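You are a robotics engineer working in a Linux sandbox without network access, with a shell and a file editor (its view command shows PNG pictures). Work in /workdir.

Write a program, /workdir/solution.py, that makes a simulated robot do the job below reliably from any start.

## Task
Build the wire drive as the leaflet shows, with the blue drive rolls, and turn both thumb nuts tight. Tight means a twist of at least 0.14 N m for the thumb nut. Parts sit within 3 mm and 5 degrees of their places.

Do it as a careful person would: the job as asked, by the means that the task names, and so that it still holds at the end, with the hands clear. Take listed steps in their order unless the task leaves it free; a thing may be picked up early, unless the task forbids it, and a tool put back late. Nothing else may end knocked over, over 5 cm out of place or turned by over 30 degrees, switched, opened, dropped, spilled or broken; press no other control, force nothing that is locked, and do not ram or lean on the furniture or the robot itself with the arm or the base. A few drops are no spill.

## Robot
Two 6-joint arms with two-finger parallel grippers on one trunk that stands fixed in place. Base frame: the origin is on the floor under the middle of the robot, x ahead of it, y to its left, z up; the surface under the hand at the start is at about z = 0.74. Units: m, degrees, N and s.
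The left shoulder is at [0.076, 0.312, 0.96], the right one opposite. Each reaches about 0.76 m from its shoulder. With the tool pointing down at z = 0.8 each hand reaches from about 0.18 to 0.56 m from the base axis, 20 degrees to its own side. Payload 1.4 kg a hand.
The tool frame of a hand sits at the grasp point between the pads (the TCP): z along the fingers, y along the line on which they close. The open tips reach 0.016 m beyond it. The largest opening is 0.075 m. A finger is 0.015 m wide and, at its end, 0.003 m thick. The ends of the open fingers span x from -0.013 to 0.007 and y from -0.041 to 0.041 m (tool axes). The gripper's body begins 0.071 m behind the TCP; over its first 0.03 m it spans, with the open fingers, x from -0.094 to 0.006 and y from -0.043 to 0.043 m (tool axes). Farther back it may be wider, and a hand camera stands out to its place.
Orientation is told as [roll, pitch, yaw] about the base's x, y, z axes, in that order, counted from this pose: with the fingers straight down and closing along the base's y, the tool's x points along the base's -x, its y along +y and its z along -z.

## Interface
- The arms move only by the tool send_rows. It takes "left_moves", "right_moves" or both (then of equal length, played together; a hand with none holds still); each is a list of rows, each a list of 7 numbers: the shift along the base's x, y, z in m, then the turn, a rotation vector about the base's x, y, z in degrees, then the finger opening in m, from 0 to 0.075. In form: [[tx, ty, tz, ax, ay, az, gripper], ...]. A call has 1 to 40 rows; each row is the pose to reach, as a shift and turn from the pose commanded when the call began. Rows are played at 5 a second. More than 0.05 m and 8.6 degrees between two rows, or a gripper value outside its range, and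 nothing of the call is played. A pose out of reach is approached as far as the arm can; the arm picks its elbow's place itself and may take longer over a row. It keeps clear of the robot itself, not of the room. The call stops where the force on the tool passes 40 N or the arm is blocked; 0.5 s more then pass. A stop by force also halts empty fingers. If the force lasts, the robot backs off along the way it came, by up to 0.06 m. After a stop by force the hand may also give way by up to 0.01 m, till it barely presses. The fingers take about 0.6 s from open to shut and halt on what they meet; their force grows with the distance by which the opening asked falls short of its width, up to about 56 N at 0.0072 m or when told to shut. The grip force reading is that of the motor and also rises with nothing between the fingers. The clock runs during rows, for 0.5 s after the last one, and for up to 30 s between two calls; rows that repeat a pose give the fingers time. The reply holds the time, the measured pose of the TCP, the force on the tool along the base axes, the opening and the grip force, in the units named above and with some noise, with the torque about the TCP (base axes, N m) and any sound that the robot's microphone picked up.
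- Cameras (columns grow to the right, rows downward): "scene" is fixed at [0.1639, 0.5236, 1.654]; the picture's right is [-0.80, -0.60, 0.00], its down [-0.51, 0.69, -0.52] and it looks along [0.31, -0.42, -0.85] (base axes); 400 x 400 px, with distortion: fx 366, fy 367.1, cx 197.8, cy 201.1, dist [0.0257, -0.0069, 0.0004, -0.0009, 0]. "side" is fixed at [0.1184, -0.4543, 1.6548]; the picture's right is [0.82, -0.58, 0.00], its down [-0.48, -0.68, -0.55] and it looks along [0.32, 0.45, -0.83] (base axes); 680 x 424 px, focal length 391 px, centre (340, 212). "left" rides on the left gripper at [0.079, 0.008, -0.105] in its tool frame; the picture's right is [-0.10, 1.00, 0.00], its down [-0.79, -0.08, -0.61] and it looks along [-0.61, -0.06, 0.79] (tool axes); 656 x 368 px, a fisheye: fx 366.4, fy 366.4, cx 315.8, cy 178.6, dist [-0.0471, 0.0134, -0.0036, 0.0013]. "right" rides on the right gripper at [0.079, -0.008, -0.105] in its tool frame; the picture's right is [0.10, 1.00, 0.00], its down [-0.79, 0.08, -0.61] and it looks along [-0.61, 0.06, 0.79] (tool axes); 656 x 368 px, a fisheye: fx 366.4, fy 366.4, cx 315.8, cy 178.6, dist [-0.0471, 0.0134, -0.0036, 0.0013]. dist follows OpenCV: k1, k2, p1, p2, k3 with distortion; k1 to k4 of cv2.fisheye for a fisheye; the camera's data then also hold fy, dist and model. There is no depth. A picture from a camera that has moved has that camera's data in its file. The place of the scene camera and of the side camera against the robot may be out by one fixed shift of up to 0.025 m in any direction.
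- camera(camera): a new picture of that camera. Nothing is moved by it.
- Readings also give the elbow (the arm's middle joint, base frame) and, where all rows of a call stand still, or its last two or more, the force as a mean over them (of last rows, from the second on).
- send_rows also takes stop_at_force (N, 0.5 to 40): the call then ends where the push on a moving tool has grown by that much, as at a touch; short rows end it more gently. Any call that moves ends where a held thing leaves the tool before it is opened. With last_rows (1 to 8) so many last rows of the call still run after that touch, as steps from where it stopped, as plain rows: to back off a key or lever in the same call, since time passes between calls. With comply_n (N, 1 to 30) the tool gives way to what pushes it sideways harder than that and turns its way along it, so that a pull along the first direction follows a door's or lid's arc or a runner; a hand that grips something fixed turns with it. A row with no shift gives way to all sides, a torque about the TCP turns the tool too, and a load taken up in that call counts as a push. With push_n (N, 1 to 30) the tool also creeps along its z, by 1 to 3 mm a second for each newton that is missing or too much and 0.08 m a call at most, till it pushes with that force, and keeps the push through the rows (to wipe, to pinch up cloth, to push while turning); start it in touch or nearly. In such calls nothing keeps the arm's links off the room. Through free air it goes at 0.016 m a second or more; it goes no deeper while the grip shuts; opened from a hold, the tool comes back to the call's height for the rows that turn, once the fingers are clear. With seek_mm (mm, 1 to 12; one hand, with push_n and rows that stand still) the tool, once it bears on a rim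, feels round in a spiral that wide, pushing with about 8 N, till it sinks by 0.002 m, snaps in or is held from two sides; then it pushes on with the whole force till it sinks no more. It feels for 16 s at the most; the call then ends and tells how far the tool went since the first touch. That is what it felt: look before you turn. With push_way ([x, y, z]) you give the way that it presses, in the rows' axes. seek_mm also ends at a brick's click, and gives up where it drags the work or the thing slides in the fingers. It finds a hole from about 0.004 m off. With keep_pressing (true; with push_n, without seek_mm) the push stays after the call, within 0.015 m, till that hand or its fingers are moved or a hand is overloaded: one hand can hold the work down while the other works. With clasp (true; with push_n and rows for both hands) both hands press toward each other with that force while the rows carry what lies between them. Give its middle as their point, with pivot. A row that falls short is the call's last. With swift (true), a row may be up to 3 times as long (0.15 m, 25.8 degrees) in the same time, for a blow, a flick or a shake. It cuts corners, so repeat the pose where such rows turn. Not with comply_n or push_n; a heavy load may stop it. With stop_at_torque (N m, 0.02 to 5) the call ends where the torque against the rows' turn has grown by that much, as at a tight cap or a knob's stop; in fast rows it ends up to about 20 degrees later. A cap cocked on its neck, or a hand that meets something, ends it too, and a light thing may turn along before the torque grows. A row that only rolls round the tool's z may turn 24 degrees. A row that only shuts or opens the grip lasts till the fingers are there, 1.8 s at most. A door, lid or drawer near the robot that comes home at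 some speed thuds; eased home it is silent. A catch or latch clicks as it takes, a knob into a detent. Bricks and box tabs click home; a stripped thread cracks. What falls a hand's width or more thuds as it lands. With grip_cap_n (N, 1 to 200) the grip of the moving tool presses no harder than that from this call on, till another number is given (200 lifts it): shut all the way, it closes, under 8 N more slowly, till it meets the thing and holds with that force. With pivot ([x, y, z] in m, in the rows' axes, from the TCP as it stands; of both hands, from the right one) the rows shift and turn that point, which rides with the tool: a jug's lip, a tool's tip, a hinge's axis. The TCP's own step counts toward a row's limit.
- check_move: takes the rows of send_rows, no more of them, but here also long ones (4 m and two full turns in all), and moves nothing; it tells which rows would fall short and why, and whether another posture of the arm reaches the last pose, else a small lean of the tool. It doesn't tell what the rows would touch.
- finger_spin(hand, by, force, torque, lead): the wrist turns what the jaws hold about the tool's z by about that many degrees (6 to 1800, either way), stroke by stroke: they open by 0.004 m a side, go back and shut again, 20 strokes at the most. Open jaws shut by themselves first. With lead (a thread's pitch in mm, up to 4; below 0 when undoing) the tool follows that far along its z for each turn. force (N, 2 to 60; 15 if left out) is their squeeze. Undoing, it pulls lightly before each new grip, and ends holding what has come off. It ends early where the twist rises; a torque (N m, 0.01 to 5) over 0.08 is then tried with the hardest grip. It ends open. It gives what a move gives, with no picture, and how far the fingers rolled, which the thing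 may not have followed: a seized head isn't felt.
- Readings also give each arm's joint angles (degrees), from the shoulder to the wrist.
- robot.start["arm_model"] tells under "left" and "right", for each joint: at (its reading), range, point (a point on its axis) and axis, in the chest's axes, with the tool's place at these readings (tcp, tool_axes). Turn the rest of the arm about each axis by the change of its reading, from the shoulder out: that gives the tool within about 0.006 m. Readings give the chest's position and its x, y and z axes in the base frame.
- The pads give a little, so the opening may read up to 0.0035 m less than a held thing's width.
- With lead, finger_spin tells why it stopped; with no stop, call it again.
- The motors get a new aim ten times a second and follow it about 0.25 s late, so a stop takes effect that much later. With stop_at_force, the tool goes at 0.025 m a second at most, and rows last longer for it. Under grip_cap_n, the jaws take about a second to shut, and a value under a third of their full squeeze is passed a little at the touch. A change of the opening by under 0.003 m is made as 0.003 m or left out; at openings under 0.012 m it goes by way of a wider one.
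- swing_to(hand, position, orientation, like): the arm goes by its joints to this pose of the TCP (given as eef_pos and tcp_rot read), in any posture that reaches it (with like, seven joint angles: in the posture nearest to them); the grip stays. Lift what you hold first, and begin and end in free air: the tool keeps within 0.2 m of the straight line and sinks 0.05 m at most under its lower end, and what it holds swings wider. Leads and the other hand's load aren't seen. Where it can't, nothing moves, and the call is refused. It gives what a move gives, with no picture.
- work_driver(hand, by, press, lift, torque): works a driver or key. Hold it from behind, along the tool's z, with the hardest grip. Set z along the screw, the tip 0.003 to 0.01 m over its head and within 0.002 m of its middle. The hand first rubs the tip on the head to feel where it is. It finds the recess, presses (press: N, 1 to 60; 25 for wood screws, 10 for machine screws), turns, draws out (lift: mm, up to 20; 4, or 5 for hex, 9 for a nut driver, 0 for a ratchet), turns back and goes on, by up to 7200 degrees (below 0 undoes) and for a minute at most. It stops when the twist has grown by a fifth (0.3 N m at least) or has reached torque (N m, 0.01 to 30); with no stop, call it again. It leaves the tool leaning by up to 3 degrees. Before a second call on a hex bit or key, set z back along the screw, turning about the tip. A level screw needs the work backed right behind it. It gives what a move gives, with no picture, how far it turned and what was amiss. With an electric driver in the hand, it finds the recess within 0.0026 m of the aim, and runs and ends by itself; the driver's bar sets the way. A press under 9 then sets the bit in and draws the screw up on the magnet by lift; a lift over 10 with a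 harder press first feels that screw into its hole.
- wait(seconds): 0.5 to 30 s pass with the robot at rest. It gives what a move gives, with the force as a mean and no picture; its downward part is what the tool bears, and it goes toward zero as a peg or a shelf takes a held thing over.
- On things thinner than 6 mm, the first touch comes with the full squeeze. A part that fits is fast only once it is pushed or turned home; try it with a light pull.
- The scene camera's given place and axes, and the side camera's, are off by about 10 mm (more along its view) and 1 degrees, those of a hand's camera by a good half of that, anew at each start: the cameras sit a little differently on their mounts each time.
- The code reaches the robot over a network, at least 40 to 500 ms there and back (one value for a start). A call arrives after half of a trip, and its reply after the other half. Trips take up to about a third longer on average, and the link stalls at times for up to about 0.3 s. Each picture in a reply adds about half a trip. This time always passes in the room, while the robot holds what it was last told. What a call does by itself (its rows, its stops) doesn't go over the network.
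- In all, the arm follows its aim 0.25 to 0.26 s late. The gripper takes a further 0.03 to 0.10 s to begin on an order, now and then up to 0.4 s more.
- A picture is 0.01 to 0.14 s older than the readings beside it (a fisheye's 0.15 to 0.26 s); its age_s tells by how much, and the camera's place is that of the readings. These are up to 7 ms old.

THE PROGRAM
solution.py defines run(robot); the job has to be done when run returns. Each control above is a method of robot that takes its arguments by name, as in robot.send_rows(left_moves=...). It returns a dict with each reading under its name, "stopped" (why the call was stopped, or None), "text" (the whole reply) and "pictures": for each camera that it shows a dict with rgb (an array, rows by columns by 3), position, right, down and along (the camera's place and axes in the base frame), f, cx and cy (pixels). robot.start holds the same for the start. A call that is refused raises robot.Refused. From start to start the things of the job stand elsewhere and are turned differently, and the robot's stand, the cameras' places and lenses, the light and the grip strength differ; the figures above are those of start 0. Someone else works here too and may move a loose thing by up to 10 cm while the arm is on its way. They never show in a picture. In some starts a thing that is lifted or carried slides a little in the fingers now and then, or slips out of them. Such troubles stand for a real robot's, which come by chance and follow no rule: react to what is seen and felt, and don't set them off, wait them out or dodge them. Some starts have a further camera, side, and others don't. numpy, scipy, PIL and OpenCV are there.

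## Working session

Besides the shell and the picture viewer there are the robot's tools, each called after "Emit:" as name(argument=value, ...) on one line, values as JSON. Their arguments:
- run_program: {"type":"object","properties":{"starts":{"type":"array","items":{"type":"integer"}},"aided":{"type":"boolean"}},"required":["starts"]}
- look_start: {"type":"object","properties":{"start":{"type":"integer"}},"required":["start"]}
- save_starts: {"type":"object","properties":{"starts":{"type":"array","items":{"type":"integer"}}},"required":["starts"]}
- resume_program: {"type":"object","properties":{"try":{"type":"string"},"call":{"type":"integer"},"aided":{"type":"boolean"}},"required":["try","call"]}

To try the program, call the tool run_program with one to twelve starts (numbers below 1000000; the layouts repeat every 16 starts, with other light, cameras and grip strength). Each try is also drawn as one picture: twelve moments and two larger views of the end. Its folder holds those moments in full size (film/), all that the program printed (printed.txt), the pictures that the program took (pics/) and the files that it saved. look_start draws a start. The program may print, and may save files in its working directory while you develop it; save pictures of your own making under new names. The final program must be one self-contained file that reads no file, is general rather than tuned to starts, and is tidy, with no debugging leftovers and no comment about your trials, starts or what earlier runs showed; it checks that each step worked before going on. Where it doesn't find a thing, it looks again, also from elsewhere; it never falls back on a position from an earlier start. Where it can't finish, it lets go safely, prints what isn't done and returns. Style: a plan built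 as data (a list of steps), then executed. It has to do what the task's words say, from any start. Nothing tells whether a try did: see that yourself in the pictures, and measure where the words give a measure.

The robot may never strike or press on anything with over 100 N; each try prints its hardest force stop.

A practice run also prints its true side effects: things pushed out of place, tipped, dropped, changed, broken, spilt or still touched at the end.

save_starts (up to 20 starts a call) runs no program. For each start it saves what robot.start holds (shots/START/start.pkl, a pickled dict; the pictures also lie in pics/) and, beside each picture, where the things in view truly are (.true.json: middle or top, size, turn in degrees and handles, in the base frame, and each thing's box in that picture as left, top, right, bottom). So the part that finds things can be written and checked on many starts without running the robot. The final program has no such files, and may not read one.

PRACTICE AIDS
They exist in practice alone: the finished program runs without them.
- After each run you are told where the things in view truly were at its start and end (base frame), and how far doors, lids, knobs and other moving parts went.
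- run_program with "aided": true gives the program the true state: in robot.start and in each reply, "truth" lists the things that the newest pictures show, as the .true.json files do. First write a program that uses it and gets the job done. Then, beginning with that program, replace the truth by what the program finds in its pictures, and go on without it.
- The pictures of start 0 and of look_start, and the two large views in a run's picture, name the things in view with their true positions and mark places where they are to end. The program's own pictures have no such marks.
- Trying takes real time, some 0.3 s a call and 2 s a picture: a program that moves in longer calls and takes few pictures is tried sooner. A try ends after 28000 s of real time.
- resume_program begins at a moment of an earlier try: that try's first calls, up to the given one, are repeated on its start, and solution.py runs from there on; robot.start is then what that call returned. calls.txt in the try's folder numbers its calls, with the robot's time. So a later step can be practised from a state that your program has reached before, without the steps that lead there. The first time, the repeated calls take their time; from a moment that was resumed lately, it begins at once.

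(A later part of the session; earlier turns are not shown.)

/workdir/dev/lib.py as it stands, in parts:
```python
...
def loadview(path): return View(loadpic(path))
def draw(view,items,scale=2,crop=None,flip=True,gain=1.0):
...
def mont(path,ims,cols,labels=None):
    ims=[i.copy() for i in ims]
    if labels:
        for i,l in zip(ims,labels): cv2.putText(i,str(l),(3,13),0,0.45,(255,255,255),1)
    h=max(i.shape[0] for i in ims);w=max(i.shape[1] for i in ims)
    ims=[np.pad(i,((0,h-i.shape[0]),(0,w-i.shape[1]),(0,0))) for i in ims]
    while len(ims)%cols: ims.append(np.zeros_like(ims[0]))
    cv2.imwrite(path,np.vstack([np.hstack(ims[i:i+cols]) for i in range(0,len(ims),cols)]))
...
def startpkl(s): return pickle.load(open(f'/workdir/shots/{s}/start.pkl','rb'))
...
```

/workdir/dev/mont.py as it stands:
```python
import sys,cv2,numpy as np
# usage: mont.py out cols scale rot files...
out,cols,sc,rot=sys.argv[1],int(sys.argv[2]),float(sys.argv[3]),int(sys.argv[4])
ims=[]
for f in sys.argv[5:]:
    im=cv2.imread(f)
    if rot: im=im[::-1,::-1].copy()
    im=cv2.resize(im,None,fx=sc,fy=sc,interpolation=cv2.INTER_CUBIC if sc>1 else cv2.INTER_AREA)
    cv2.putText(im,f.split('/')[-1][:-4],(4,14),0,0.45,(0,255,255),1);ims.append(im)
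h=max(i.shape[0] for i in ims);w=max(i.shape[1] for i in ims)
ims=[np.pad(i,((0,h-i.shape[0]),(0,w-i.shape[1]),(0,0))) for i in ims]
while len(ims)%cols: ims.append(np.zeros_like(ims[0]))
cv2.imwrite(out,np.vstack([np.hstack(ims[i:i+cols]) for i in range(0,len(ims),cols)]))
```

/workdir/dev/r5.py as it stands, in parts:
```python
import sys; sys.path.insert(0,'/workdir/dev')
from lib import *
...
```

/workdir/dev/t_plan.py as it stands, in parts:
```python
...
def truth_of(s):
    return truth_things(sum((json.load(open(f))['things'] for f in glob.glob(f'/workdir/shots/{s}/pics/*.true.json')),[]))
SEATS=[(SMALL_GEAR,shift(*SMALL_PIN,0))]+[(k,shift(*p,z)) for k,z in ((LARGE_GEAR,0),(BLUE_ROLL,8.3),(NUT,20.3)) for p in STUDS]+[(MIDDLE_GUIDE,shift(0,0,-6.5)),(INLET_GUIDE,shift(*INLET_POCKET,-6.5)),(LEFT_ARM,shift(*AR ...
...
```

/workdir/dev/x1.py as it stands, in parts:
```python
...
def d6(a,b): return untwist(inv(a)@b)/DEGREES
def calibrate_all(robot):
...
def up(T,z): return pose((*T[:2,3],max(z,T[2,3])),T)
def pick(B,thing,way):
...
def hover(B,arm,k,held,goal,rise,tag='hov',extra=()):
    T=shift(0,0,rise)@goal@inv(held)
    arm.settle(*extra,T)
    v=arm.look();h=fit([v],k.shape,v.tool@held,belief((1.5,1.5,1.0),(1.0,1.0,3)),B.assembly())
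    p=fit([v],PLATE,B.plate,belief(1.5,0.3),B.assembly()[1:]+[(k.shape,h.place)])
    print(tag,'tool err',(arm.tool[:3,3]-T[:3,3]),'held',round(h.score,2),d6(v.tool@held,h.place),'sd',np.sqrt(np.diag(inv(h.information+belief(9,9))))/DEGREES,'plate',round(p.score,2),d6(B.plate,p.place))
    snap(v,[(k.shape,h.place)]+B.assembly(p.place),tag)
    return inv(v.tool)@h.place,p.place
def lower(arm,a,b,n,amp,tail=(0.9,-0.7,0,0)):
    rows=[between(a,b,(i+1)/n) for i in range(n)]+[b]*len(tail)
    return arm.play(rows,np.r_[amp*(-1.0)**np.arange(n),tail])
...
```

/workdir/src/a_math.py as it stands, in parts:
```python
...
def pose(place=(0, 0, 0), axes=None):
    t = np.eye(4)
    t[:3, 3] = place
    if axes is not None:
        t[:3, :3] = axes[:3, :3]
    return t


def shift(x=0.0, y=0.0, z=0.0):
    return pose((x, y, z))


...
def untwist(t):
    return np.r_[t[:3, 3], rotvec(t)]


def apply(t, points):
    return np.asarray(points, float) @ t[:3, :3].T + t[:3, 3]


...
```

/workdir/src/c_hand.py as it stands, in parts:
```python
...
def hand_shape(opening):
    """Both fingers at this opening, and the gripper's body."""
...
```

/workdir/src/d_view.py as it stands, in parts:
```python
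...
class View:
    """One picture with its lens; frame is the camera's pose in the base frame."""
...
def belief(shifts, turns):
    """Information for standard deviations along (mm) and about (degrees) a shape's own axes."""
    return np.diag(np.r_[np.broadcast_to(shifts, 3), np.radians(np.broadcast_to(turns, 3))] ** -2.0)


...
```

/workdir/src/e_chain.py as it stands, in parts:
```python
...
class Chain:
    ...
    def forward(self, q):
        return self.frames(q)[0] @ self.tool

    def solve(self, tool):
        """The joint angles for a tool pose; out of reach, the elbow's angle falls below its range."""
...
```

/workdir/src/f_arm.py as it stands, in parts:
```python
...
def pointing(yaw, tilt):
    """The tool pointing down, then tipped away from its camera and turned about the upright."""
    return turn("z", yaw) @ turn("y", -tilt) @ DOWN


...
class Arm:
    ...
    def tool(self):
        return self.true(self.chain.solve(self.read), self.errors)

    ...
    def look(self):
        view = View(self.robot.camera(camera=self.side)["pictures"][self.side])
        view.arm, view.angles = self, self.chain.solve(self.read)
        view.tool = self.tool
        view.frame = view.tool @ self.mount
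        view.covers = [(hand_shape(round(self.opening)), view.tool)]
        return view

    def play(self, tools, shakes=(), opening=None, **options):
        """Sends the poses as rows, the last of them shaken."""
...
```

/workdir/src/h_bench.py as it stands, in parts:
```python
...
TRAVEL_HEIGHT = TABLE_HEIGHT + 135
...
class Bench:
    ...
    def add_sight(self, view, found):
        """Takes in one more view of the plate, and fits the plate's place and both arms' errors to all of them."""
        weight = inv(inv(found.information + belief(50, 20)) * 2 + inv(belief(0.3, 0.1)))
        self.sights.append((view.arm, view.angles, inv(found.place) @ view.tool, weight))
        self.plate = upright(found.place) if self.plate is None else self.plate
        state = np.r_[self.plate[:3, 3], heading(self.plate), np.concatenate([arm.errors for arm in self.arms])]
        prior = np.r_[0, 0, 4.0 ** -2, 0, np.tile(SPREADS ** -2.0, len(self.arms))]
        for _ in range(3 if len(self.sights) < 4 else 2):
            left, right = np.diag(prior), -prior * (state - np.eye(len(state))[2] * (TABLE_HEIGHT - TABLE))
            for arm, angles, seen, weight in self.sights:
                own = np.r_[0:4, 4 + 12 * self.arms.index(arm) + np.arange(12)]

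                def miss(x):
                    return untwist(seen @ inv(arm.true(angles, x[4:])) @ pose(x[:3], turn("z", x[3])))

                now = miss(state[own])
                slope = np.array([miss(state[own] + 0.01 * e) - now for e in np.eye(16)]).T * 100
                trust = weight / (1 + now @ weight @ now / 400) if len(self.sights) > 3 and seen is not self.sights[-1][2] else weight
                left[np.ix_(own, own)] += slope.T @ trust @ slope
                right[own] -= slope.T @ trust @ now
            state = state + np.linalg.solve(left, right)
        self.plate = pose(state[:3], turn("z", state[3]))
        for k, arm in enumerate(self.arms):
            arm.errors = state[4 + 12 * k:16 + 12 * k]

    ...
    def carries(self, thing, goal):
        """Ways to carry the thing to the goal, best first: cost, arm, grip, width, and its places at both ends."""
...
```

```bash
cd /workdir; r=$(ls -d runs/* | tail -1); cat $r/out.txt; ls $r
```

```text
first 0.5357594040719688 [501.14  40.61 790.87] -89.10598832217154 2.6959911523344746
left 0 20 0.57 [ 1.57  1.49  1.13  0.25 -0.4   0.14] [408.41 110.12 921.11]
left -60 10 0.61 [-2.18 -1.5  -2.49  0.06  0.36 -0.26] [501.95 111.8  897.93]
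skip -20 0
left 60 15 0.6 [ 2.38 -2.69  1.43  0.03 -0.23 -0.2 ] [449.7   25.71 892.86]
left 0 35 0.61 [-0.82 -0.39  2.32  0.08 -0.31  0.01] [404.56 112.22 874.49]
[-0.    0.5   0.92  0.08  1.82 -1.2  -1.02 -0.09 -1.06 -0.44 -0.51  0.05] [501.02  56.24 782.7 ] -89.38570242598462
right 0 20 0.62 [ 4.38 -0.28  5.1  -1.06  0.64 -0.84] [416.98 -11.64 915.77]
skip -60 10
skip -20 0
skip 60 15
right 0 35 0.6 [ 0.5   2.2   2.07 -0.07  0.26 -0.37] [413.57 -14.4  869.15]
[ 1.08 -0.44  1.95 -1.44  1.56  0.24  0.71 -0.04 -0.49  0.04 -0.32  0.01] [498.09  50.77 783.55] -90.09580165637236
[-0.63 -0.52  1.9  -0.07 -0.03  0.11]
[-0.15 -1.13  0.79 -0.2   0.19 -0.16]
[-0.44  0.23  1.09  0.19  0.34  0.07]
[-0.57  0.39 -0.5   0.08 -0.09  0.15]
[ 0.41 -0.14 -1.1  -0.11  0.25 -0.05]
[ 0.45  0.52  0.53 -0.03  0.31 -0.17]
[-0.46 -0.49 -0.46  0.08 -0.12  0.25]
t 35.4
seen small gear 0.51 [-3.68 -7.71 -6.32 -2.66  2.38 14.37]
at grasp [0.77 0.05 0.31 0.04 0.23 0.39]
again 0.52 [ 0.13  0.93 -0.05  0.04 -0.05 -0.03]
closed 23.3 56.7 [ 1.09  0.21  0.25 -0.06  0.33  0.39]
hov tool err [-0.74  0.   -0.55] held 0.46 [ 0.22 -0.16 -0.56  0.67 -0.11 -1.41] sd [1.12 0.67 1.07 1.69 1.55 2.11] plate 0.62 [ 1.28 -1.17 -0.63  0.16 -0.1  -0.02]
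hov tool err [ 0.75  0.   -2.44] held 0.46 [ 0.33  0.24 -0.38  0.41 -0.09 -0.21] sd [1.12 0.66 1.07 1.67 1.55 2.12] plate 0.64 [ 0.85 -1.08 -0.13  0.21 -0.1   0.04]
stage1 [ 0.4   0.33  8.19  0.02 -0.33 -0.07] [ 0.4  0.4 -0.9] None
stage2 [ 0.83 -0.02  1.01  0.03 -0.33  0.03] [-0.1 -0.3 -0.4] None
t 69.8
seen large gear 0.52 [-5.34 -7.93 -3.64 -2.35  1.69  8.82]
at grasp [-0.64  0.31 -0.4   0.03 -0.21  0.08]
again 0.56 [ 0.79 -0.62 -0.77  0.04  0.04 -0.34]
closed 20.7 56.3 [-0.68 -0.19 -0.47  0.24 -0.22  0.08]
hov tool err [-1.86  1.56 -3.25] held 0.35 [ 0.24  0.65 -0.57  0.7  -0.29  0.23] sd [0.47 0.63 0.69 0.91 0.99 0.88] plate 0.61 [ 0.47 -1.39 -0.55  0.11 -0.25  0.02]
hov tool err [ 0.26  0.13 -3.26] held 0.36 [ 0.2   0.25 -0.09  0.63 -0.01 -0.16] sd [0.47 0.62 0.68 0.92 1.01 0.89] plate 0.62 [ 0.72 -0.77 -0.45  0.13 -0.3   0.03]
stage1 [-0.23  1.19 26.28  0.48  0.34 -0.13] [ 0.8  0.  -0.4] None
blocked
calls.txt
film
film.png
out.txt
pics
printed.txt
s01_pre.png
s02_at.png
s03_hov.png
s04_hov.png
s05_in1.png
s06_after.png
s07_pre.png
s08_at.png
s09_hov.png
s10_hov.png
s11_in1.png
solution.py
```

```bash
cd /workdir; r=$(ls -d runs/* | tail -1); python3 dev/mont.py v/a.png 2 0.75 0 $r/s02*.png $r/s04*.png $r/s05*.png $r/s08*.png $r/s10*.png $r/s11*.png; tail -5 $r/calls.txt | cut -c1-300
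```

```text
38 90.7 s camera
39 94.4 s send_rows
40 94.9 s camera
41 99.1 s send_rows
42 99.5 s camera
```

View /workdir/v/a.png

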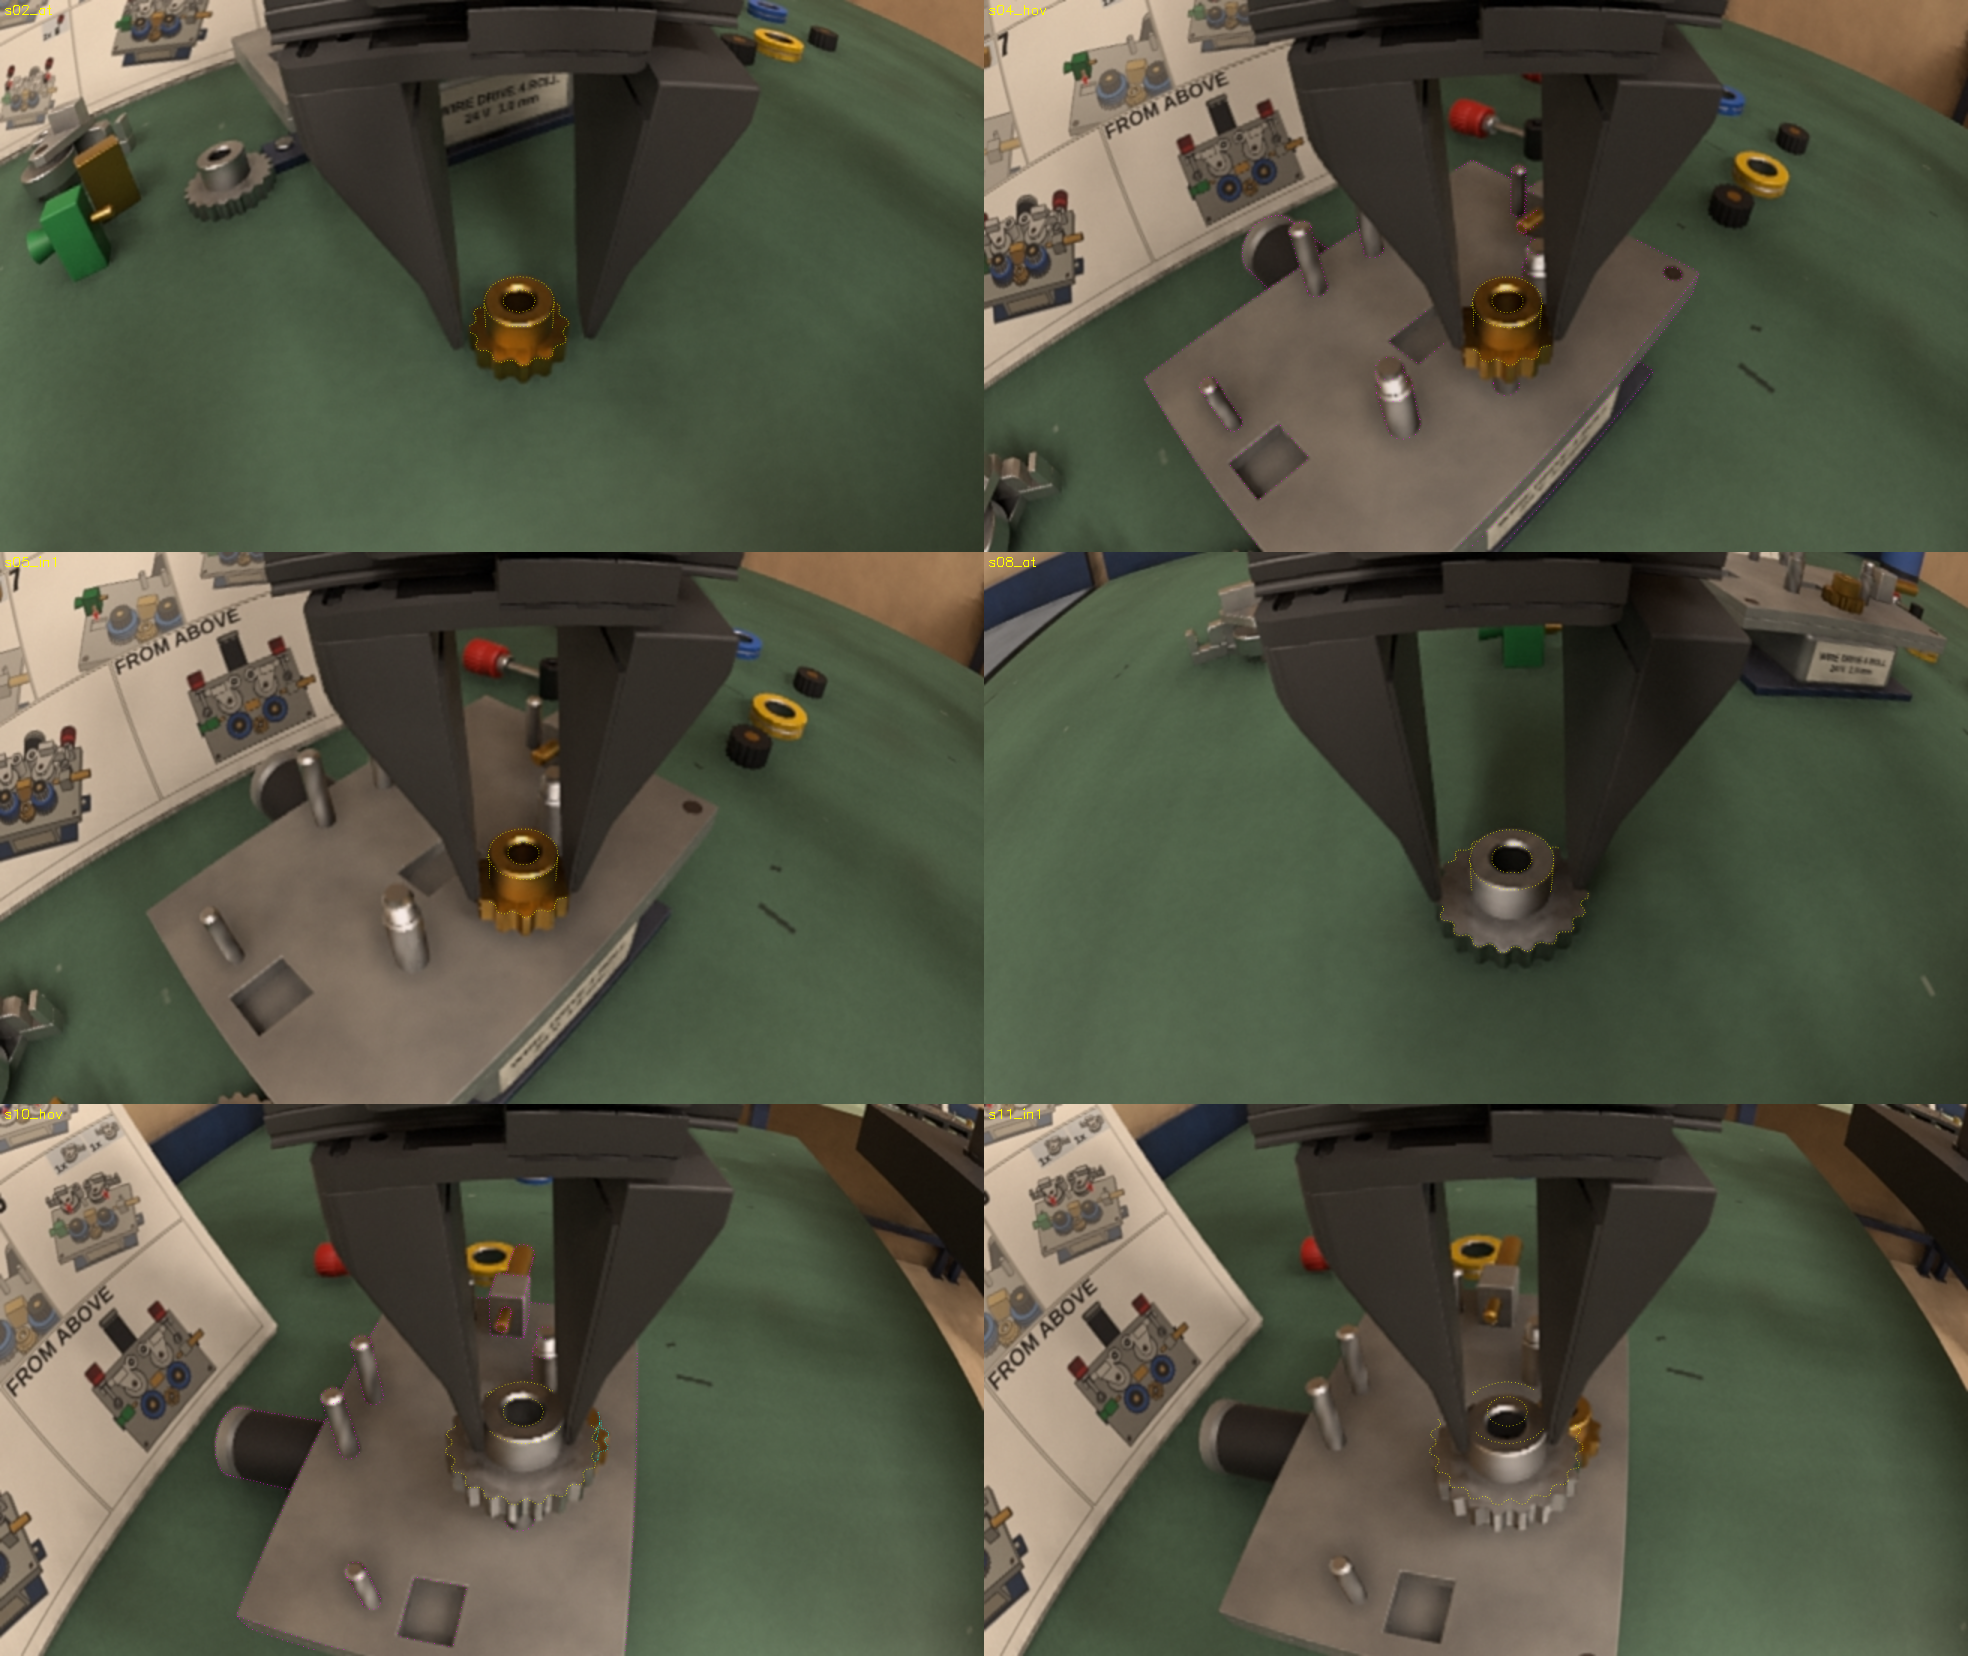

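```bash
cd /workdir; cat > solution.py <<'EOF'
import sys; sys.path.insert(0,'/workdir/dev')
from x1 import *
@logged
def run(robot):
    A=Arm(robot,'left',robot.start);c=A.chain
    def rep(tag): print('%-10s'%tag,c.solve(A.command)-c.solve(A.read),A.read[:3,3]-A.command[:3,3],A.force)
    for G in (pose((480,80,870),pointing(-60,16)),pose((350,200,830),pointing(-20,16)),pose((620,280,850),pointing(0,30))):
        print('pose',c.solve(G))
        A.go(G);rep('fast')
        for i in range(3):
            A.play([G]*11,FADING);rep('fading')
        A.play([G]*11,-np.array(FADING));rep('-fading')
        A.play([G]*14,np.r_[1.4*(-1.0)**np.arange(10),0.9,-0.7,0,0]);rep('1.4')
        A.play([G]*14,-np.r_[1.4*(-1.0)**np.arange(10),0.9,-0.7,0,0]);rep('-1.4')
        for z in (-14,0,-14,0):
            lower(A,A.aim,shift(0,0,z)@G,10,1.4);rep('lower%d'%z)
        for z in (-14,0,-14,0):
            lower(A,A.aim,shift(0,0,z)@G,10,0,(0,));rep('plain%d'%z)
        for amp in (1.0,-1.0,1.5,-1.5,2,-2,2.5,-2.5):
            A.play([G]*4,[0,amp,0,0]);rep('pulse%.1f'%amp)
        A.play([G]*11,FADING);rep('fading')
        for j in range(6):
            for s in (1,-1):
                q=c.solve(G);e=np.eye(6)[j]*s*abs(STICKING[j])
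                A.play([c.forward(q+e*a) for a in np.linspace(0.5,2.5,6)]);l=(c.solve(A.command)-c.solve(A.read));print('edge',j,s,round(l[j],2),end=' ')
            A.play([G]);print()
EOF
```

```text
(no output)
```

Emit:
run_program(starts=[1])

```text
start 1: the program ran to its end; ended at 305 s after 126 calls; force stops 0; side effects: none; picture: runs/011_start1/film.png
truly, at the start (base frame, m): small gear middle [0.353, 0.11, 0.749], turned -75.0 degrees; large gear middle [0.493, 0.162, 0.75], turned -62.0 degrees; drive roll middle [0.557, -0.055, 0.746], turned -105.0 degrees; left-hand pressure arm middle [0.543, 0.388, 0.761], turned -70.0 degrees; tensioner middle [0.622, -0.127, 0.752], turned -85.0 degrees; large gear middle [0.333, 0.271, 0.75], turned -79.0 degrees; drive roll middle [0.531, -0.315, 0.746], turned -105.0 degrees; right-hand pressure arm middle [0.599, 0.252, 0.761], turned -116.0 degrees; tensioner middle [0.644, -0.227, 0.752], turned -98.0 degrees; middle wire guide middle [0.529, 0.22, 0.757], turned -75.0 degrees; inlet guide middle [0.49, 0.236, 0.757], turned -96.0 degrees; thumb nut middle [0.465, -0.158, 0.747], turned -84.0 degrees; thumb nut middle [0.458, -0.293, 0.747], turned -90.0 degrees; drive roll middle [0.463, -0.215, 0.746], turned -90.0 degrees
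truly, at the end (base frame, m): small gear middle [0.353, 0.11, 0.749], turned -75.0 degrees; large gear middle [0.493, 0.162, 0.75], turned -62.0 degrees; drive roll middle [0.557, -0.055, 0.746], turned -105.0 degrees; left-hand pressure arm middle [0.543, 0.388, 0.761], turned -70.0 degrees; tensioner middle [0.622, -0.127, 0.752], turned -85.0 degrees; large gear middle [0.333, 0.271, 0.75], turned -79.0 degrees; drive roll middle [0.531, -0.315, 0.746], turned -105.0 degrees; right-hand pressure arm middle [0.599, 0.252, 0.761], turned -116.0 degrees; tensioner middle [0.644, -0.227, 0.752], turned -98.0 degrees; middle wire guide middle [0.529, 0.22, 0.757], turned -75.0 degrees; inlet guide middle [0.49, 0.236, 0.757], turned -96.0 degrees; thumb nut middle [0.465, -0.158, 0.747], turned -84.0 degrees; thumb nut middle [0.458, -0.293, 0.747], turned -90.0 degrees; leaflet middle [0.784, 0.14, 0.873], turned -98.0 degrees; drive roll middle [0.463, -0.215, 0.746], turned -90.0 degrees; drive roll middle [0.538, -0.14, 0.746], turned -90.0 degrees
```

```bash
cd /workdir; r=$(ls -d runs/* | tail -1); cat $r/out.txt
```

```text
pose [ 27.42  44.19  67.66  54.57  81.47 -31.57]
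fast       [ 0.18  0.82 -0.69  0.5  -0.26 -0.59] [0.69 1.78 3.4 ] [-3.5  1.9 -0.3]
fading     [-0.04 -0.21  0.09 -0.29 -0.11  0.12] [-0.91  0.58 -1.3 ] [-0.9 -0.3  0.1]
fading     [-0.02 -0.24 -0.19 -0.   -0.07 -0.06] [-1.21  0.58 -2.8 ] [-1.5  1.  -0.7]
fading     [-0.01 -0.22 -0.06  0.03  0.03  0.22] [-0.41  0.18 -2.  ] [-0.3  1.1 -0.1]
-fading    [-0.01 -0.2  -0.01  0.09  0.01 -0.09] [-0.11 -0.12 -1.6 ] [0.  0.5 0.4]
1.4        [-0.06 -0.1  -0.15 -0.   -0.17 -0.02] [-0.81  0.38 -1.5 ] [-0.7  0.1 -0.3]
-1.4       [-0.06 -0.09 -0.09 -0.02 -0.26 -0.03] [-0.51  0.48 -1.1 ] [-1.1  0.5 -0.5]
lower-14   [-0.08 -0.04 -0.24 -0.08 -0.37 -0.03] [-1.31  1.08 -1.5 ] [-1.1  0.8 -0.8]
lower0     [-0.03 -0.42 -0.2   0.01 -0.15  0.07] [-1.31  0.98 -4.3 ] [-1.4 -0.2  0.2]
lower-14   [-0.01  0.19  0.17 -0.03 -0.15 -0.06] [ 1.09 -0.22  2.3 ] [ 0.  -0.1 -0.2]
lower0     [ 0.01 -0.3  -0.33  0.09 -0.09  0.08] [-1.31  1.08 -3.9 ] [-0.5  0.3 -1. ]
plain-14   [-0.01  0.37  0.26 -0.46 -0.1   0.06] [0.19 0.18 4.  ] [ 1.  -0.5  0. ]
plain0     [-0.   -0.25 -0.67  0.53 -0.12  0.05] [-1.11  0.98 -5.  ] [-0.6  0.3 -0.8]
plain-14   [-0.03  0.26  0.82 -0.75 -0.13  0.02] [ 1.29 -0.52  5.6 ] [ 0.7 -0.4 -0.2]
plain0     [-0.03 -0.19 -0.64  0.44 -0.13  0.03] [-1.31  0.88 -4.4 ] [-0.6  0.2 -1.2]
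pulse1.0   [-0.11 -0.24  0.09 -0.2  -0.21  0.04] [-0.81  0.08 -1.5 ] [ 0.5  0.4 -0.7]
pulse-1.0  [-0.07 -0.24  0.11 -0.03 -0.12 -0.04] [-0.11 -0.22 -1.4 ] [ 0.5 -1.2  0.6]
pulse1.5   [-0.09 -0.22  0.29 -0.38 -0.28 -0.24] [-0.61  0.18 -0.5 ] [ 0.2  0.3 -0.2]
pulse-1.5  [-0.05 -0.18 -0.23  0.   -0.11  0.11] [-1.21  0.58 -2.5 ] [-1.2  0.6 -0.6]
pulse2.0   [ 0.04 -0.25  0.01  0.09 -0.14 -0.13] [ 0.29  0.58 -1.9 ] [-1.1  0.9 -0.3]
pulse-2.0  [ 0.07 -0.04 -0.45  0.55  0.28  0.35] [ 0.19 -0.12 -2.2 ] [-1.   0.5 -0.5]
pulse2.5   [-0.01 -0.43  0.09  0.03 -0.26 -0.16] [ 0.09  0.58 -3.  ] [ 0.5  0.3 -0.1]
pulse-2.5  [-0.01  0.17 -0.62  0.25 -0.06  0.22] [-1.31  0.98 -1.5 ] [-0.5 -0.2 -0.9]
fading     [ 0.01 -0.18 -0.16  0.24 -0.03  0.12] [ 0.09  0.18 -2.1 ] [ 0.5 -0.3  0.9]
edge 0 1 0.25 edge 0 -1 -0.3 
edge 1 1 0.68 edge 1 -1 -1.2 
edge 2 1 0.42 edge 2 -1 -0.55 
edge 3 1 0.65 edge 3 -1 -0.25 
edge 4 1 0.29 edge 4 -1 -0.5 
edge 5 1 0.8 edge 5 -1 -0.67 
pose [ 19.02  12.33 126.5   25.18  89.74  -0.95]
fast       [-0.35 -0.74  0.56 -0.63  0.31  0.44] [-1.3  -2.11 -1.7 ] [ 1.8 -0.2  0.2]
fading     [-0.13 -0.09 -0.1  -0.11  0.04  0.17] [-1.5  -0.21 -0.9 ] [ 0.7  0.  -0.2]
fading     [-0.15 -0.13  0.05 -0.12 -0.09  0.05] [-0.6  -0.31 -0.5 ] [-0.5  0.6 -0.4]
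fading     [-0.02 -0.05 -0.19  0.04  0.05  0.17] [-1.2   0.29 -1.  ] [ 0.7 -0.7 -0.1]
-fading    [-0.03 -0.31  0.07 -0.06 -0.06  0.17] [-0.4   0.29 -1.3 ] [ 0.5 -0.4  0.2]
1.4        [-0.06  0.04 -0.26  0.02 -0.12 -0.06] [-1.5   0.49 -0.8 ] [-0.7  0.3 -0.7]
-1.4       [-0.12 -0.   -0.17 -0.03 -0.08  0.08] [-1.3   0.09 -0.7 ] [-0.8  0.3  0.3]
lower-14   [ 0.07  0.05 -0.17  0.22  0.12  0.06] [-0.1   0.09 -0.3 ] [ 0.7 -0.1  0.2]
lower0     [-0.06 -0.23 -0.22  0.05 -0.02 -0.06] [-1.8   0.29 -2.  ] [-0.2  0.3 -0.5]
lower-14   [-0.    0.41  0.04 -0.05  0.03  0.09] [ 1.   -0.41  2.2 ] [0.5 0.2 0.6]
lower0     [ 0.02 -0.41 -0.21  0.22  0.13  0.12] [-1.4   0.29 -2.8 ] [ 0.8  0.1 -1.6]
plain-14   [-0.12  0.68  0.37 -0.46  0.03  0.08] [ 2.   -1.41  4.7 ] [-0.8  0.3  0.7]
plain0     [-0.04 -0.74 -0.77  0.81  0.13  0.16] [-3.5   0.69 -6.4 ] [-0.6 -0.7 -1.1]
plain-14   [-0.05  0.43  0.55 -0.48  0.05  0.15] [ 2.6  -1.21  4.1 ] [ 0.7 -0.1  0.1]
plain0     [-0.03 -0.79 -0.61  0.7   0.13  0.17] [-3.    0.59 -6.1 ] [-0.9 -0.7 -0.6]
pulse1.0   [-0.07 -0.6  -0.15 -0.05 -0.13 -0.07] [-2.5   0.79 -3.6 ] [ 1.3  0.4 -0.4]
pulse-1.0  [ 0.02 -0.36 -0.21  0.07  0.07 -0.07] [-1.9   0.49 -2.6 ] [-0.3 -0.6  0.1]
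pulse1.5   [ 0.   -0.37 -0.04 -0.18  0.07 -0.09] [-1.9   0.39 -2.1 ] [ 0.5 -1.   0.1]
pulse-1.5  [-0.03  0.11 -0.51  0.5   0.15  0.16] [-1.2  -0.11 -1.3 ] [ 0.  -0.1  0.4]
pulse2.0   [-0.1  -0.45  0.27 -0.32 -0.03 -0.1 ] [-0.7  -0.31 -1.3 ] [ 0.5 -0.8 -0.7]
pulse-2.0  [-0.02  0.27 -0.61  0.44  0.05  0.17] [-1.6   0.39 -0.9 ] [-0.5  0.7 -0.1]
pulse2.5   [-0.06 -0.86  0.51 -0.35 -0.15 -0.15] [ 0.   -0.01 -2.4 ] [ 2.1 -0.5 -0.3]
pulse-2.5  [-0.11  0.42 -0.3  -0.02  0.03  0.08] [-1.3  -0.21  0.9 ] [-1.4  1.1  0.2]
fading     [-0.03 -0.04 -0.17  0.01  0.22  0.07] [-1.4  -0.31 -0.9 ] [-0.3 -0.6  0. ]
edge 0 1 0.37 edge 0 -1 -0.13 
edge 1 1 0.34 edge 1 -1 -0.95 
edge 2 1 0.13 edge 2 -1 -0.52 
edge 3 1 0.5 edge 3 -1 -0.85 
edge 4 1 0.53 edge 4 -1 -0.49 
edge 5 1 0.59 edge 5 -1 -0.38 
pose [ 2.23 52.5  60.54 36.98 91.12  1.92]
fast       [-0.23  0.82 -0.55  0.35  0.42  0.59] [ 0.2  -3.03  5.  ] [-4.  -0.3  0. ]
fading     [ 0.01 -0.27 -0.08  0.05  0.02 -0.17] [-0.7  -0.03 -2.9 ] [ 0.2 -0.3  0. ]
fading     [ 0.05 -0.33 -0.4   0.33  0.14  0.04] [-1.2   0.17 -4.9 ] [0.6 0.3 0.3]
fading     [-0.01 -0.29  0.15 -0.36 -0.04  0.06] [-1.3   0.07 -2.4 ] [ 0.4 -0.5 -0.2]
-fading    [ 0.02 -0.12 -0.19  0.01 -0.13 -0.07] [-1.1   0.57 -2.2 ] [-0.5  0.1 -0.7]
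1.4        [ 0.04 -0.09 -0.26 -0.16  0.04  0.02] [-2.    0.37 -2.5 ] [-0.6  0.4 -0.2]
-1.4       [ 0.04 -0.27  0.44 -0.27  0.07 -0.06] [ 0.5   0.07 -0.4 ] [1.8 0.8 1.2]
lower-14   [ 0.06  0.35 -0.08 -0.16  0.13  0.05] [-0.3   0.27  2.6 ] [ 0.3 -0.3 -0.9]
lower0     [ 0.02 -0.27 -0.23  0.01  0.18  0.09] [-1.6  -0.23 -3.9 ] [-1.1 -0.6  0.4]
lower-14   [ 0.1   0.31 -0.4   0.19  0.    0.18] [-0.5   1.17  0.9 ] [-1.7  0.2 -0.3]
lower0     [ 0.1  -0.5  -0.08 -0.01  0.22 -0.01] [-1.4   0.37 -5.2 ] [ 0.8 -0.4  0. ]
plain-14   [ 0.13  0.16  0.51 -0.66  0.22  0.03] [0.2  0.67 3.5 ] [-1.6 -0.3  0.6]
plain0     [ 0.05 -0.52 -0.24  0.26  0.09 -0.06] [-1.1   0.17 -5.9 ] [-0.5  0.5 -0.4]
plain-14   [ 0.08  0.24  0.72 -0.85  0.19 -0.02] [0.6  0.17 5.2 ] [ 1.2 -0.3  0.7]
plain0     [ 0.03 -0.5  -0.32  0.32  0.09 -0.07] [-1.2   0.07 -6.1 ] [-0.1 -0.2 -0.3]
pulse1.0   [-0.03 -0.52 -0.06 -0.02 -0.19 -0.04] [-1.4   0.27 -5.3 ] [ 0.2  0.5 -0.9]
pulse-1.0  [ 0.05 -0.43 -0.26  0.2  -0.01  0.12] [-1.3   0.67 -5.3 ] [ 0.2  1.4 -0.6]
pulse1.5   [-0.03 -0.47 -0.07  0.04 -0.19 -0.21] [-1.1   0.17 -4.8 ] [ 1.7 -0.8 -1. ]
pulse-1.5  [ 0.03 -0.5  -0.17  0.07 -0.06  0.02] [-1.5   0.57 -5.6 ] [-0.7 -1.   0.1]
pulse2.0   [-0.02 -0.64  0.28 -0.15 -0.09 -0.2 ] [-0.5  -0.03 -4.6 ] [1.  0.2 0.2]
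pulse-2.0  [ 0.03 -0.43 -0.12  0.15  0.13  0.19] [-0.8   0.07 -4.5 ] [ 2.2 -0.3 -0.2]
pulse2.5   [ 0.13 -0.61  0.43 -0.32 -0.02 -0.07] [-0.4   1.27 -3.7 ] [-0.4 -0.3  0. ]
pulse-2.5  [ 0.08  0.28 -0.88  0.2   0.3   0.32] [-2.8   0.27 -2.1 ] [-2.1  0.1 -0.1]
fading     [-0.   -0.14 -0.38  0.22 -0.14  0.08] [-1.2   0.47 -3.2 ] [-0.3  0.3 -0.3]
edge 0 1 0.23 edge 0 -1 -0.3 
edge 1 1 1.19 edge 1 -1 -1.27 
edge 2 1 0.17 edge 2 -1 -0.29 
edge 3 1 0.44 edge 3 -1 -0.74 
edge 4 1 0.38 edge 4 -1 -0.49 
edge 5 1 0.84 edge 5 -1 -0.66 
```

```bash
cd /workdir; cat dev/m_fing.py; ls runs/010_start1/pics | grep png | tr '\n' ' '; cat > /tmp/t.py <<'EOF'
import sys; sys.path.insert(0,'/workdir/dev')
from lib import *
d=startpkl(1);A=Arm(None,'left',d);given=inv(A.read)@View(d['pictures']['left']).given
print(untwist(inv(given)@A.mount)/DEGREES,A.mount[:3,3])
ims=[]
for k,op in ((18,75),(20,32),(23,23.3),(30,75),(33,75),(35,35.3),(38,20.7),(40,20.7)):
    f=glob.glob('runs/010_start1/pics/%03d_left.png'%k)
    if not f: continue
    v=loadview(f[0][:-4]);v.frame=A.mount
    best=max(((fit([v],hand_shape(o),np.eye(4),belief(.01,.01),sigmas=(1,)).score,o) for o in np.arange(op-3,op+3.1,0.5)))
    ft=fit([v],hand_shape(best[1]),np.eye(4),belief(5,0.35));print(k,op,best,round(ft.score,2),untwist(ft.place)/DEGREES)
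    ims.append(draw(v,[(hand_shape(best[1]),np.eye(4))],3,gain=1.6)[250:850,600:1500])
mont('v/a.png',ims[:4],2)
EOF
python3 /tmp/t.py
```

```text
import sys; sys.path.insert(0,'/workdir/dev')
from lib import *
# y is measured outward from the nominal pad face
P=dict(x0=7,xr=6,i0=0,i3=2,o0=2.5,z1=-2,o1=7,z2=-52,o2=24,z3=-63,o3=24.5,xt=-3,fx=-45,fz=-20,fi=1.2,z3b=-63,o3b=24.5)
def add(s,g,op,dx=0):
    for k in (-1,1):
        Y=lambda y:k*(op/2+y)
        xn=lambda z:g.x0+(g.xr-g.x0)*(16-z)/79
        yi=lambda z:g.i0+(g.i3-g.i0)*(16-z)/79
        z3,o3=(g.z3,g.o3) if k>0 else (g.z3b,g.o3b)
        N=lambda y,z:(xn(z),Y(y),z)
        s.line(N(yi(16),16),N(yi(-50),-50))
        outer=[N(g.o0,16),N(g.o1,g.z1),N(g.o2,g.z2),N(o3,z3)]
        for a,b in zip(outer,outer[1:]): s.line(a,b)
        s.line(N(yi(16),16),N(g.o0,16))
        s.line((g.xt,Y(g.i0),16),(g.fx,Y(g.fi),g.fz));s.line((g.xt,Y(g.i0),16),N(yi(16),16))
        if k>0: s.line(N(yi(z3),z3),N(o3,z3))
def make(P,op=75):
    g=type('o',(),P);s=Shape(1.0);add(s,g,op);return s.done()
if __name__=='__main__':
    obs=[]
    S=make(P)
    for st in range(16):
        d=startpkl(st)
        for n in ('left','right'):
            v=View(d['pictures'][n]);v.frame=inv(toolpose(d,n))@v.given;best=None
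            for dz in (-14,-7,0,7,14):
                T=pose(v.frame[:3,2]*dz)
                for sc,a,b in best_slides(v,S,T,(),50,2):
                    T1=pose(T[:3,3]+(v.rays(b)-v.rays(a))*110)
                    f=fit([v],S,T1,belief(10,0.7),sigmas=(4,3,2,1.4))
                    if best is None or f.score>best.score: best=f
            obs.append([v,best.place,()]);print(st,n,round(best.score,2),untwist(inv(v.frame)@inv(best.place)@v.frame)*[1,1,1,57,57,57])
    pickle.dump([o[1] for o in obs],open('dev/fing0.pkl','wb'))
    mont('v/a.png',[draw(o[0],[(S,o[1])],1,(460,240),gain=2) for o in obs[:12]],3)
000_left.png 000_right.png 000_scene.png 000_side.png 002_left.png 005_left.png 007_left.png 010_left.png 012_left.png 016_right.png 019_right.png 023_left.png 025_left.png 030_left.png 032_left.png 035_left.png 040_left.png 043_left.png 045_left.png 050_left.png 052_left.png 055_left.png [ 3.45 -2.5  -1.74 -0.55  0.02 -0.44] [  82.29   11.07 -104.65]
23 23.3 (np.float64(0.032074149728448006), np.float64(26.3)) 0.04 [ 0.44  0.62 -0.43 -0.21 -0.02 -0.13]
30 75 (np.float64(0.07652612049034493), np.float64(74.5)) 0.08 [ 0.28 -0.34  0.98  0.14  0.17  0.14]
35 35.3 (np.float64(0.07822804076130116), np.float64(34.3)) 0.07 [-0.58 -0.6  -0.06 -0.38 -0.03 -0.03]
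40 20.7 (np.float64(0.08507118390583182), np.float64(21.2)) 0.26 [ 7.02  0.69 -7.22  0.12  0.02 -0.54]
```

```bash
cd /workdir; sed -i 's/for k,op in .*/for k,op in ((23,75),(25,32),(30,23.3),(50,20.7),(40,26),(43,75),(45,35.3),(2,75),(7,75)):/' /tmp/t.py; python3 /tmp/t.py
```

```text
[ 3.45 -2.5  -1.74 -0.55  0.02 -0.44] [  82.29   11.07 -104.65]
23 75 (np.float64(0.7165224019548042), np.float64(75.0)) 0.7 [ 0.04  0.05 -0.01  0.03  0.14  0.1 ]
25 32 (np.float64(0.6168272332402114), np.float64(32.5)) 0.6 [-0.11 -0.03  0.07  0.12  0.07  0.07]
30 23.3 (np.float64(0.5532963107051087), np.float64(23.3)) 0.57 [ 1.04  0.17 -1.92  0.11  0.04  0.13]
50 20.7 (np.float64(0.5662285178839103), np.float64(21.2)) 0.58 [ 0.38  0.16 -1.22  0.09 -0.08  0.23]
40 26 (np.float64(0.5479206798498086), np.float64(26.5)) 0.54 [ 0.47  0.11 -1.17  0.11 -0.01  0.11]
43 75 (np.float64(0.7374971877548738), np.float64(75.0)) 0.72 [ 0.07  0.03 -0.1  -0.    0.12  0.05]
45 35.3 (np.float64(0.5977984625105899), np.float64(35.3)) 0.58 [ 0.23  0.03 -0.84  0.   -0.1  -0.04]
2 75 (np.float64(0.5851993837920209), np.float64(75.0)) 0.57 [ 0.1   0.05 -0.28 -0.04  0.13  0.05]
7 75 (np.float64(0.6257995747935897), np.float64(75.0)) 0.61 [-0.03  0.02 -0.04  0.05  0.11  0.05]
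```

View /workdir/v/a.png

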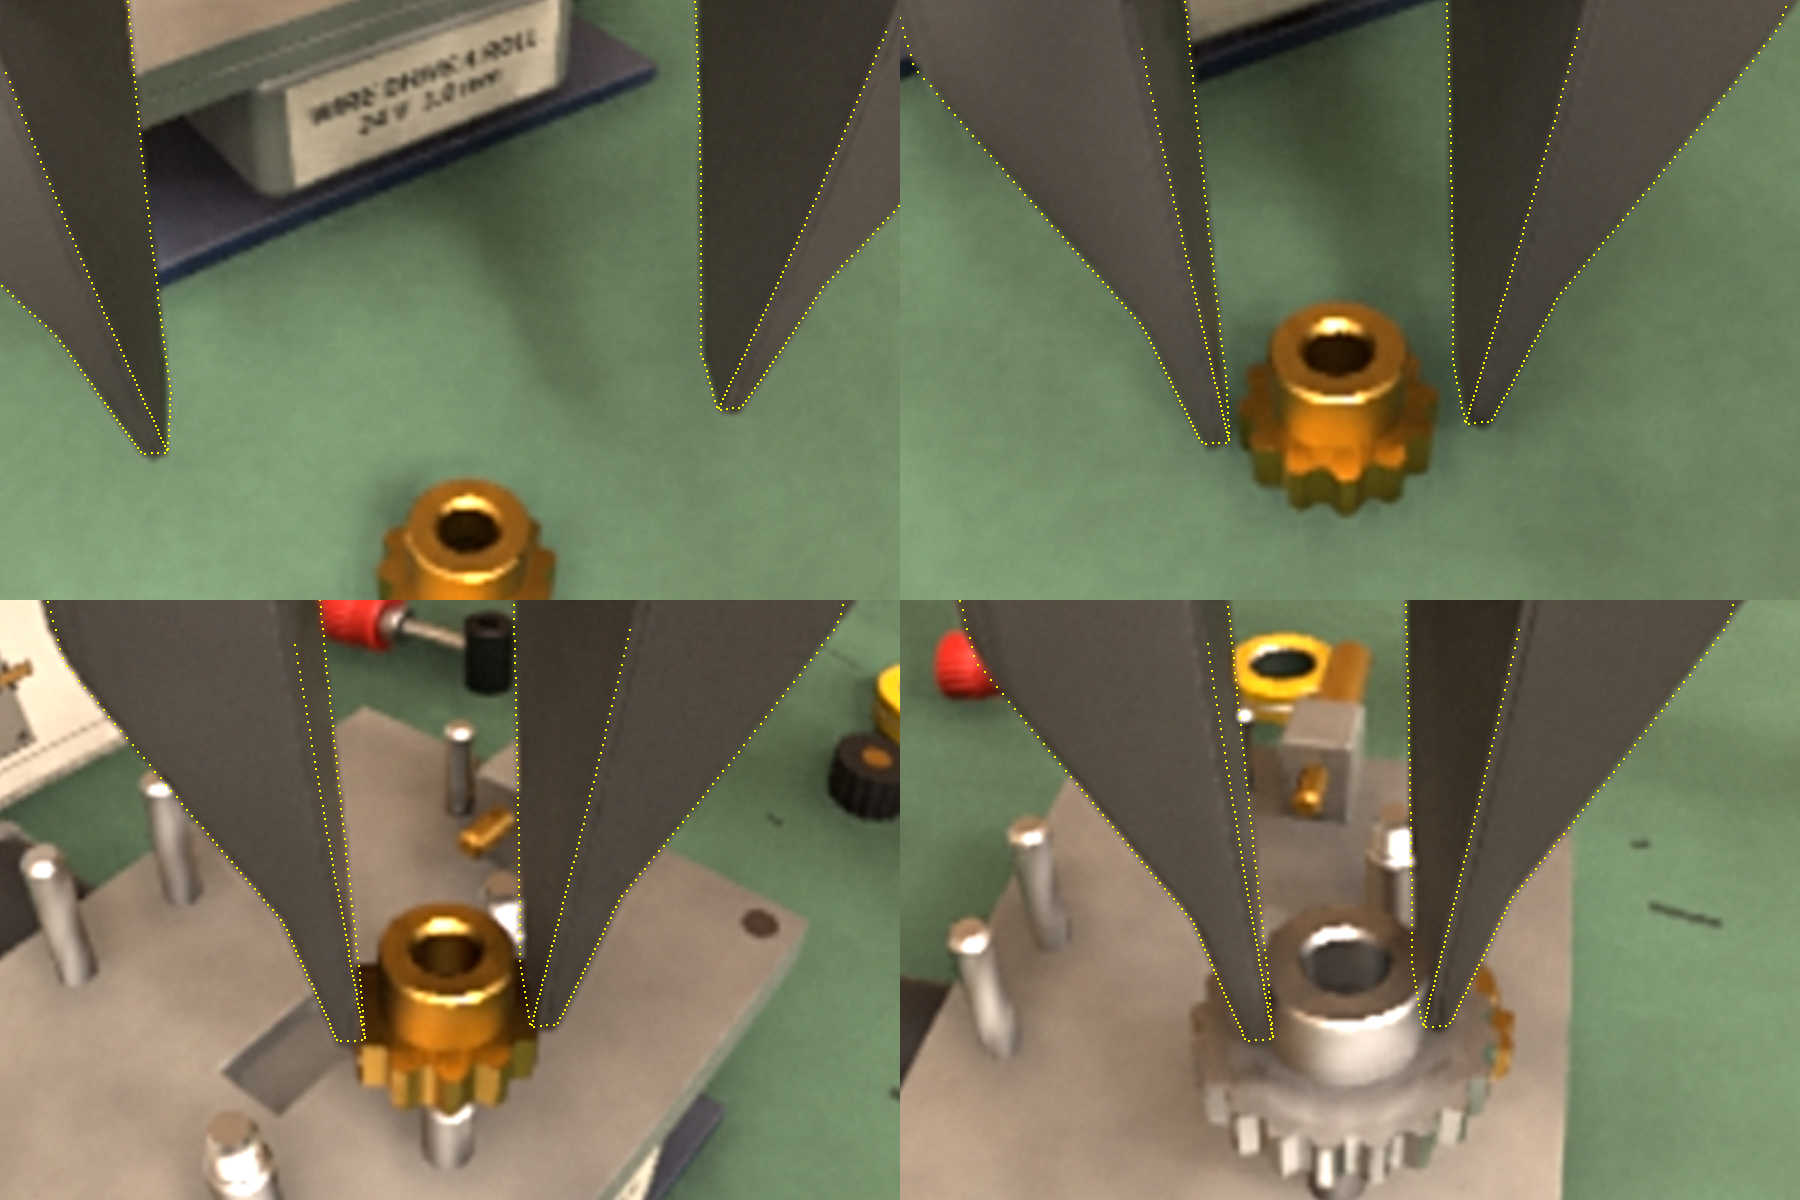

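```bash
cd /workdir; sed -i 's/prior = np.r_\[0, 0, 4.0 \*\* -2/prior = np.r_[0, 0, 1.5 ** -2/' src/h_bench.py; cat > solution.py <<'EOF'
import sys; sys.path.insert(0,'/workdir/dev')
from x1 import *
@logged
def run(robot):
    B=calibrate_all(robot);B.loose=truth_of(1);A=B.arms[0];c=A.chain
    for tilt in (0,16,32):
        R=pointing(-30,tilt);T=pose(apply(B.plate,(-55,-42,0))-apply(R,(7,0,16)),R)
        A.go(up(A.aim,900),up(T,870),shift(0,0,10)@T,opening=10)
        for dz in (-4,-10,-16,-22):
            A.play(A.way(shift(0,0,dz)@T,step=4)+[shift(0,0,dz)@T]*3)
            v=A.look();p=fit([v],PLATE,B.plate,belief(2,0.3))
            print(tilt,dz,'tips',apply(inv(p.place)@A.tool,[(7,5,16),(7,-5,16),(-3,5,16),(-3,-5,16)])[:,2],'plate',d6(B.plate,p.place),'lead',c.solve(A.command)-c.solve(A.read),A.reply['left_mean force'],A.reply['left_moment'])
    A.go(up(A.aim,900))
    k,seat=SEATS[0];entry=14.5;k.floors=(11.5,)
    w,th=min(((w[0],t) for t in B.loose if t.kind is k for w in [B.carries(t,B.plate@seat)] if w),key=lambda x:x[0][0]);arm=w[1]
    held,goal=pick(B,th,w);seat=inv(B.plate)@goal;T=goal@inv(held)
    held,plate=hover(B,arm,k,held,goal,30,extra=(up(arm.aim,TRAVEL_HEIGHT),up(T,TRAVEL_HEIGHT)))
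    for r in (0,1.5,2.5,3.5):
      for a in (0,90,180,270):
        off=shift(r*math.cos(math.radians(a)),r*math.sin(math.radians(a)),0)
        held,plate=hover(B,arm,k,held,off@plate@seat,entry+8)
        T=off@plate@seat@inv(held)
        lower(arm,arm.aim,shift(0,0,entry+0)@T,5,1.4,(0,));e=(arm.tool@held)[:3,3]-(plate@seat)[:3,3]
        here=arm.aim
        arm.play([here]*10,np.r_[1.4*(-1.0)**np.arange(8),0,0],push_n=6,push_way=[0,0,-1])
        print('TRY',r,a,'before',e,'after',(arm.tool@held)[:3,3]-(plate@seat)[:3,3],arm.force,arm.reply['stopped'],arm.reply['text'][:200] if a==0 else '')
        arm.command=arm.read;arm.go(shift(0,0,25)@arm.aim,step=8)
EOF
```

```text
(no output)
```

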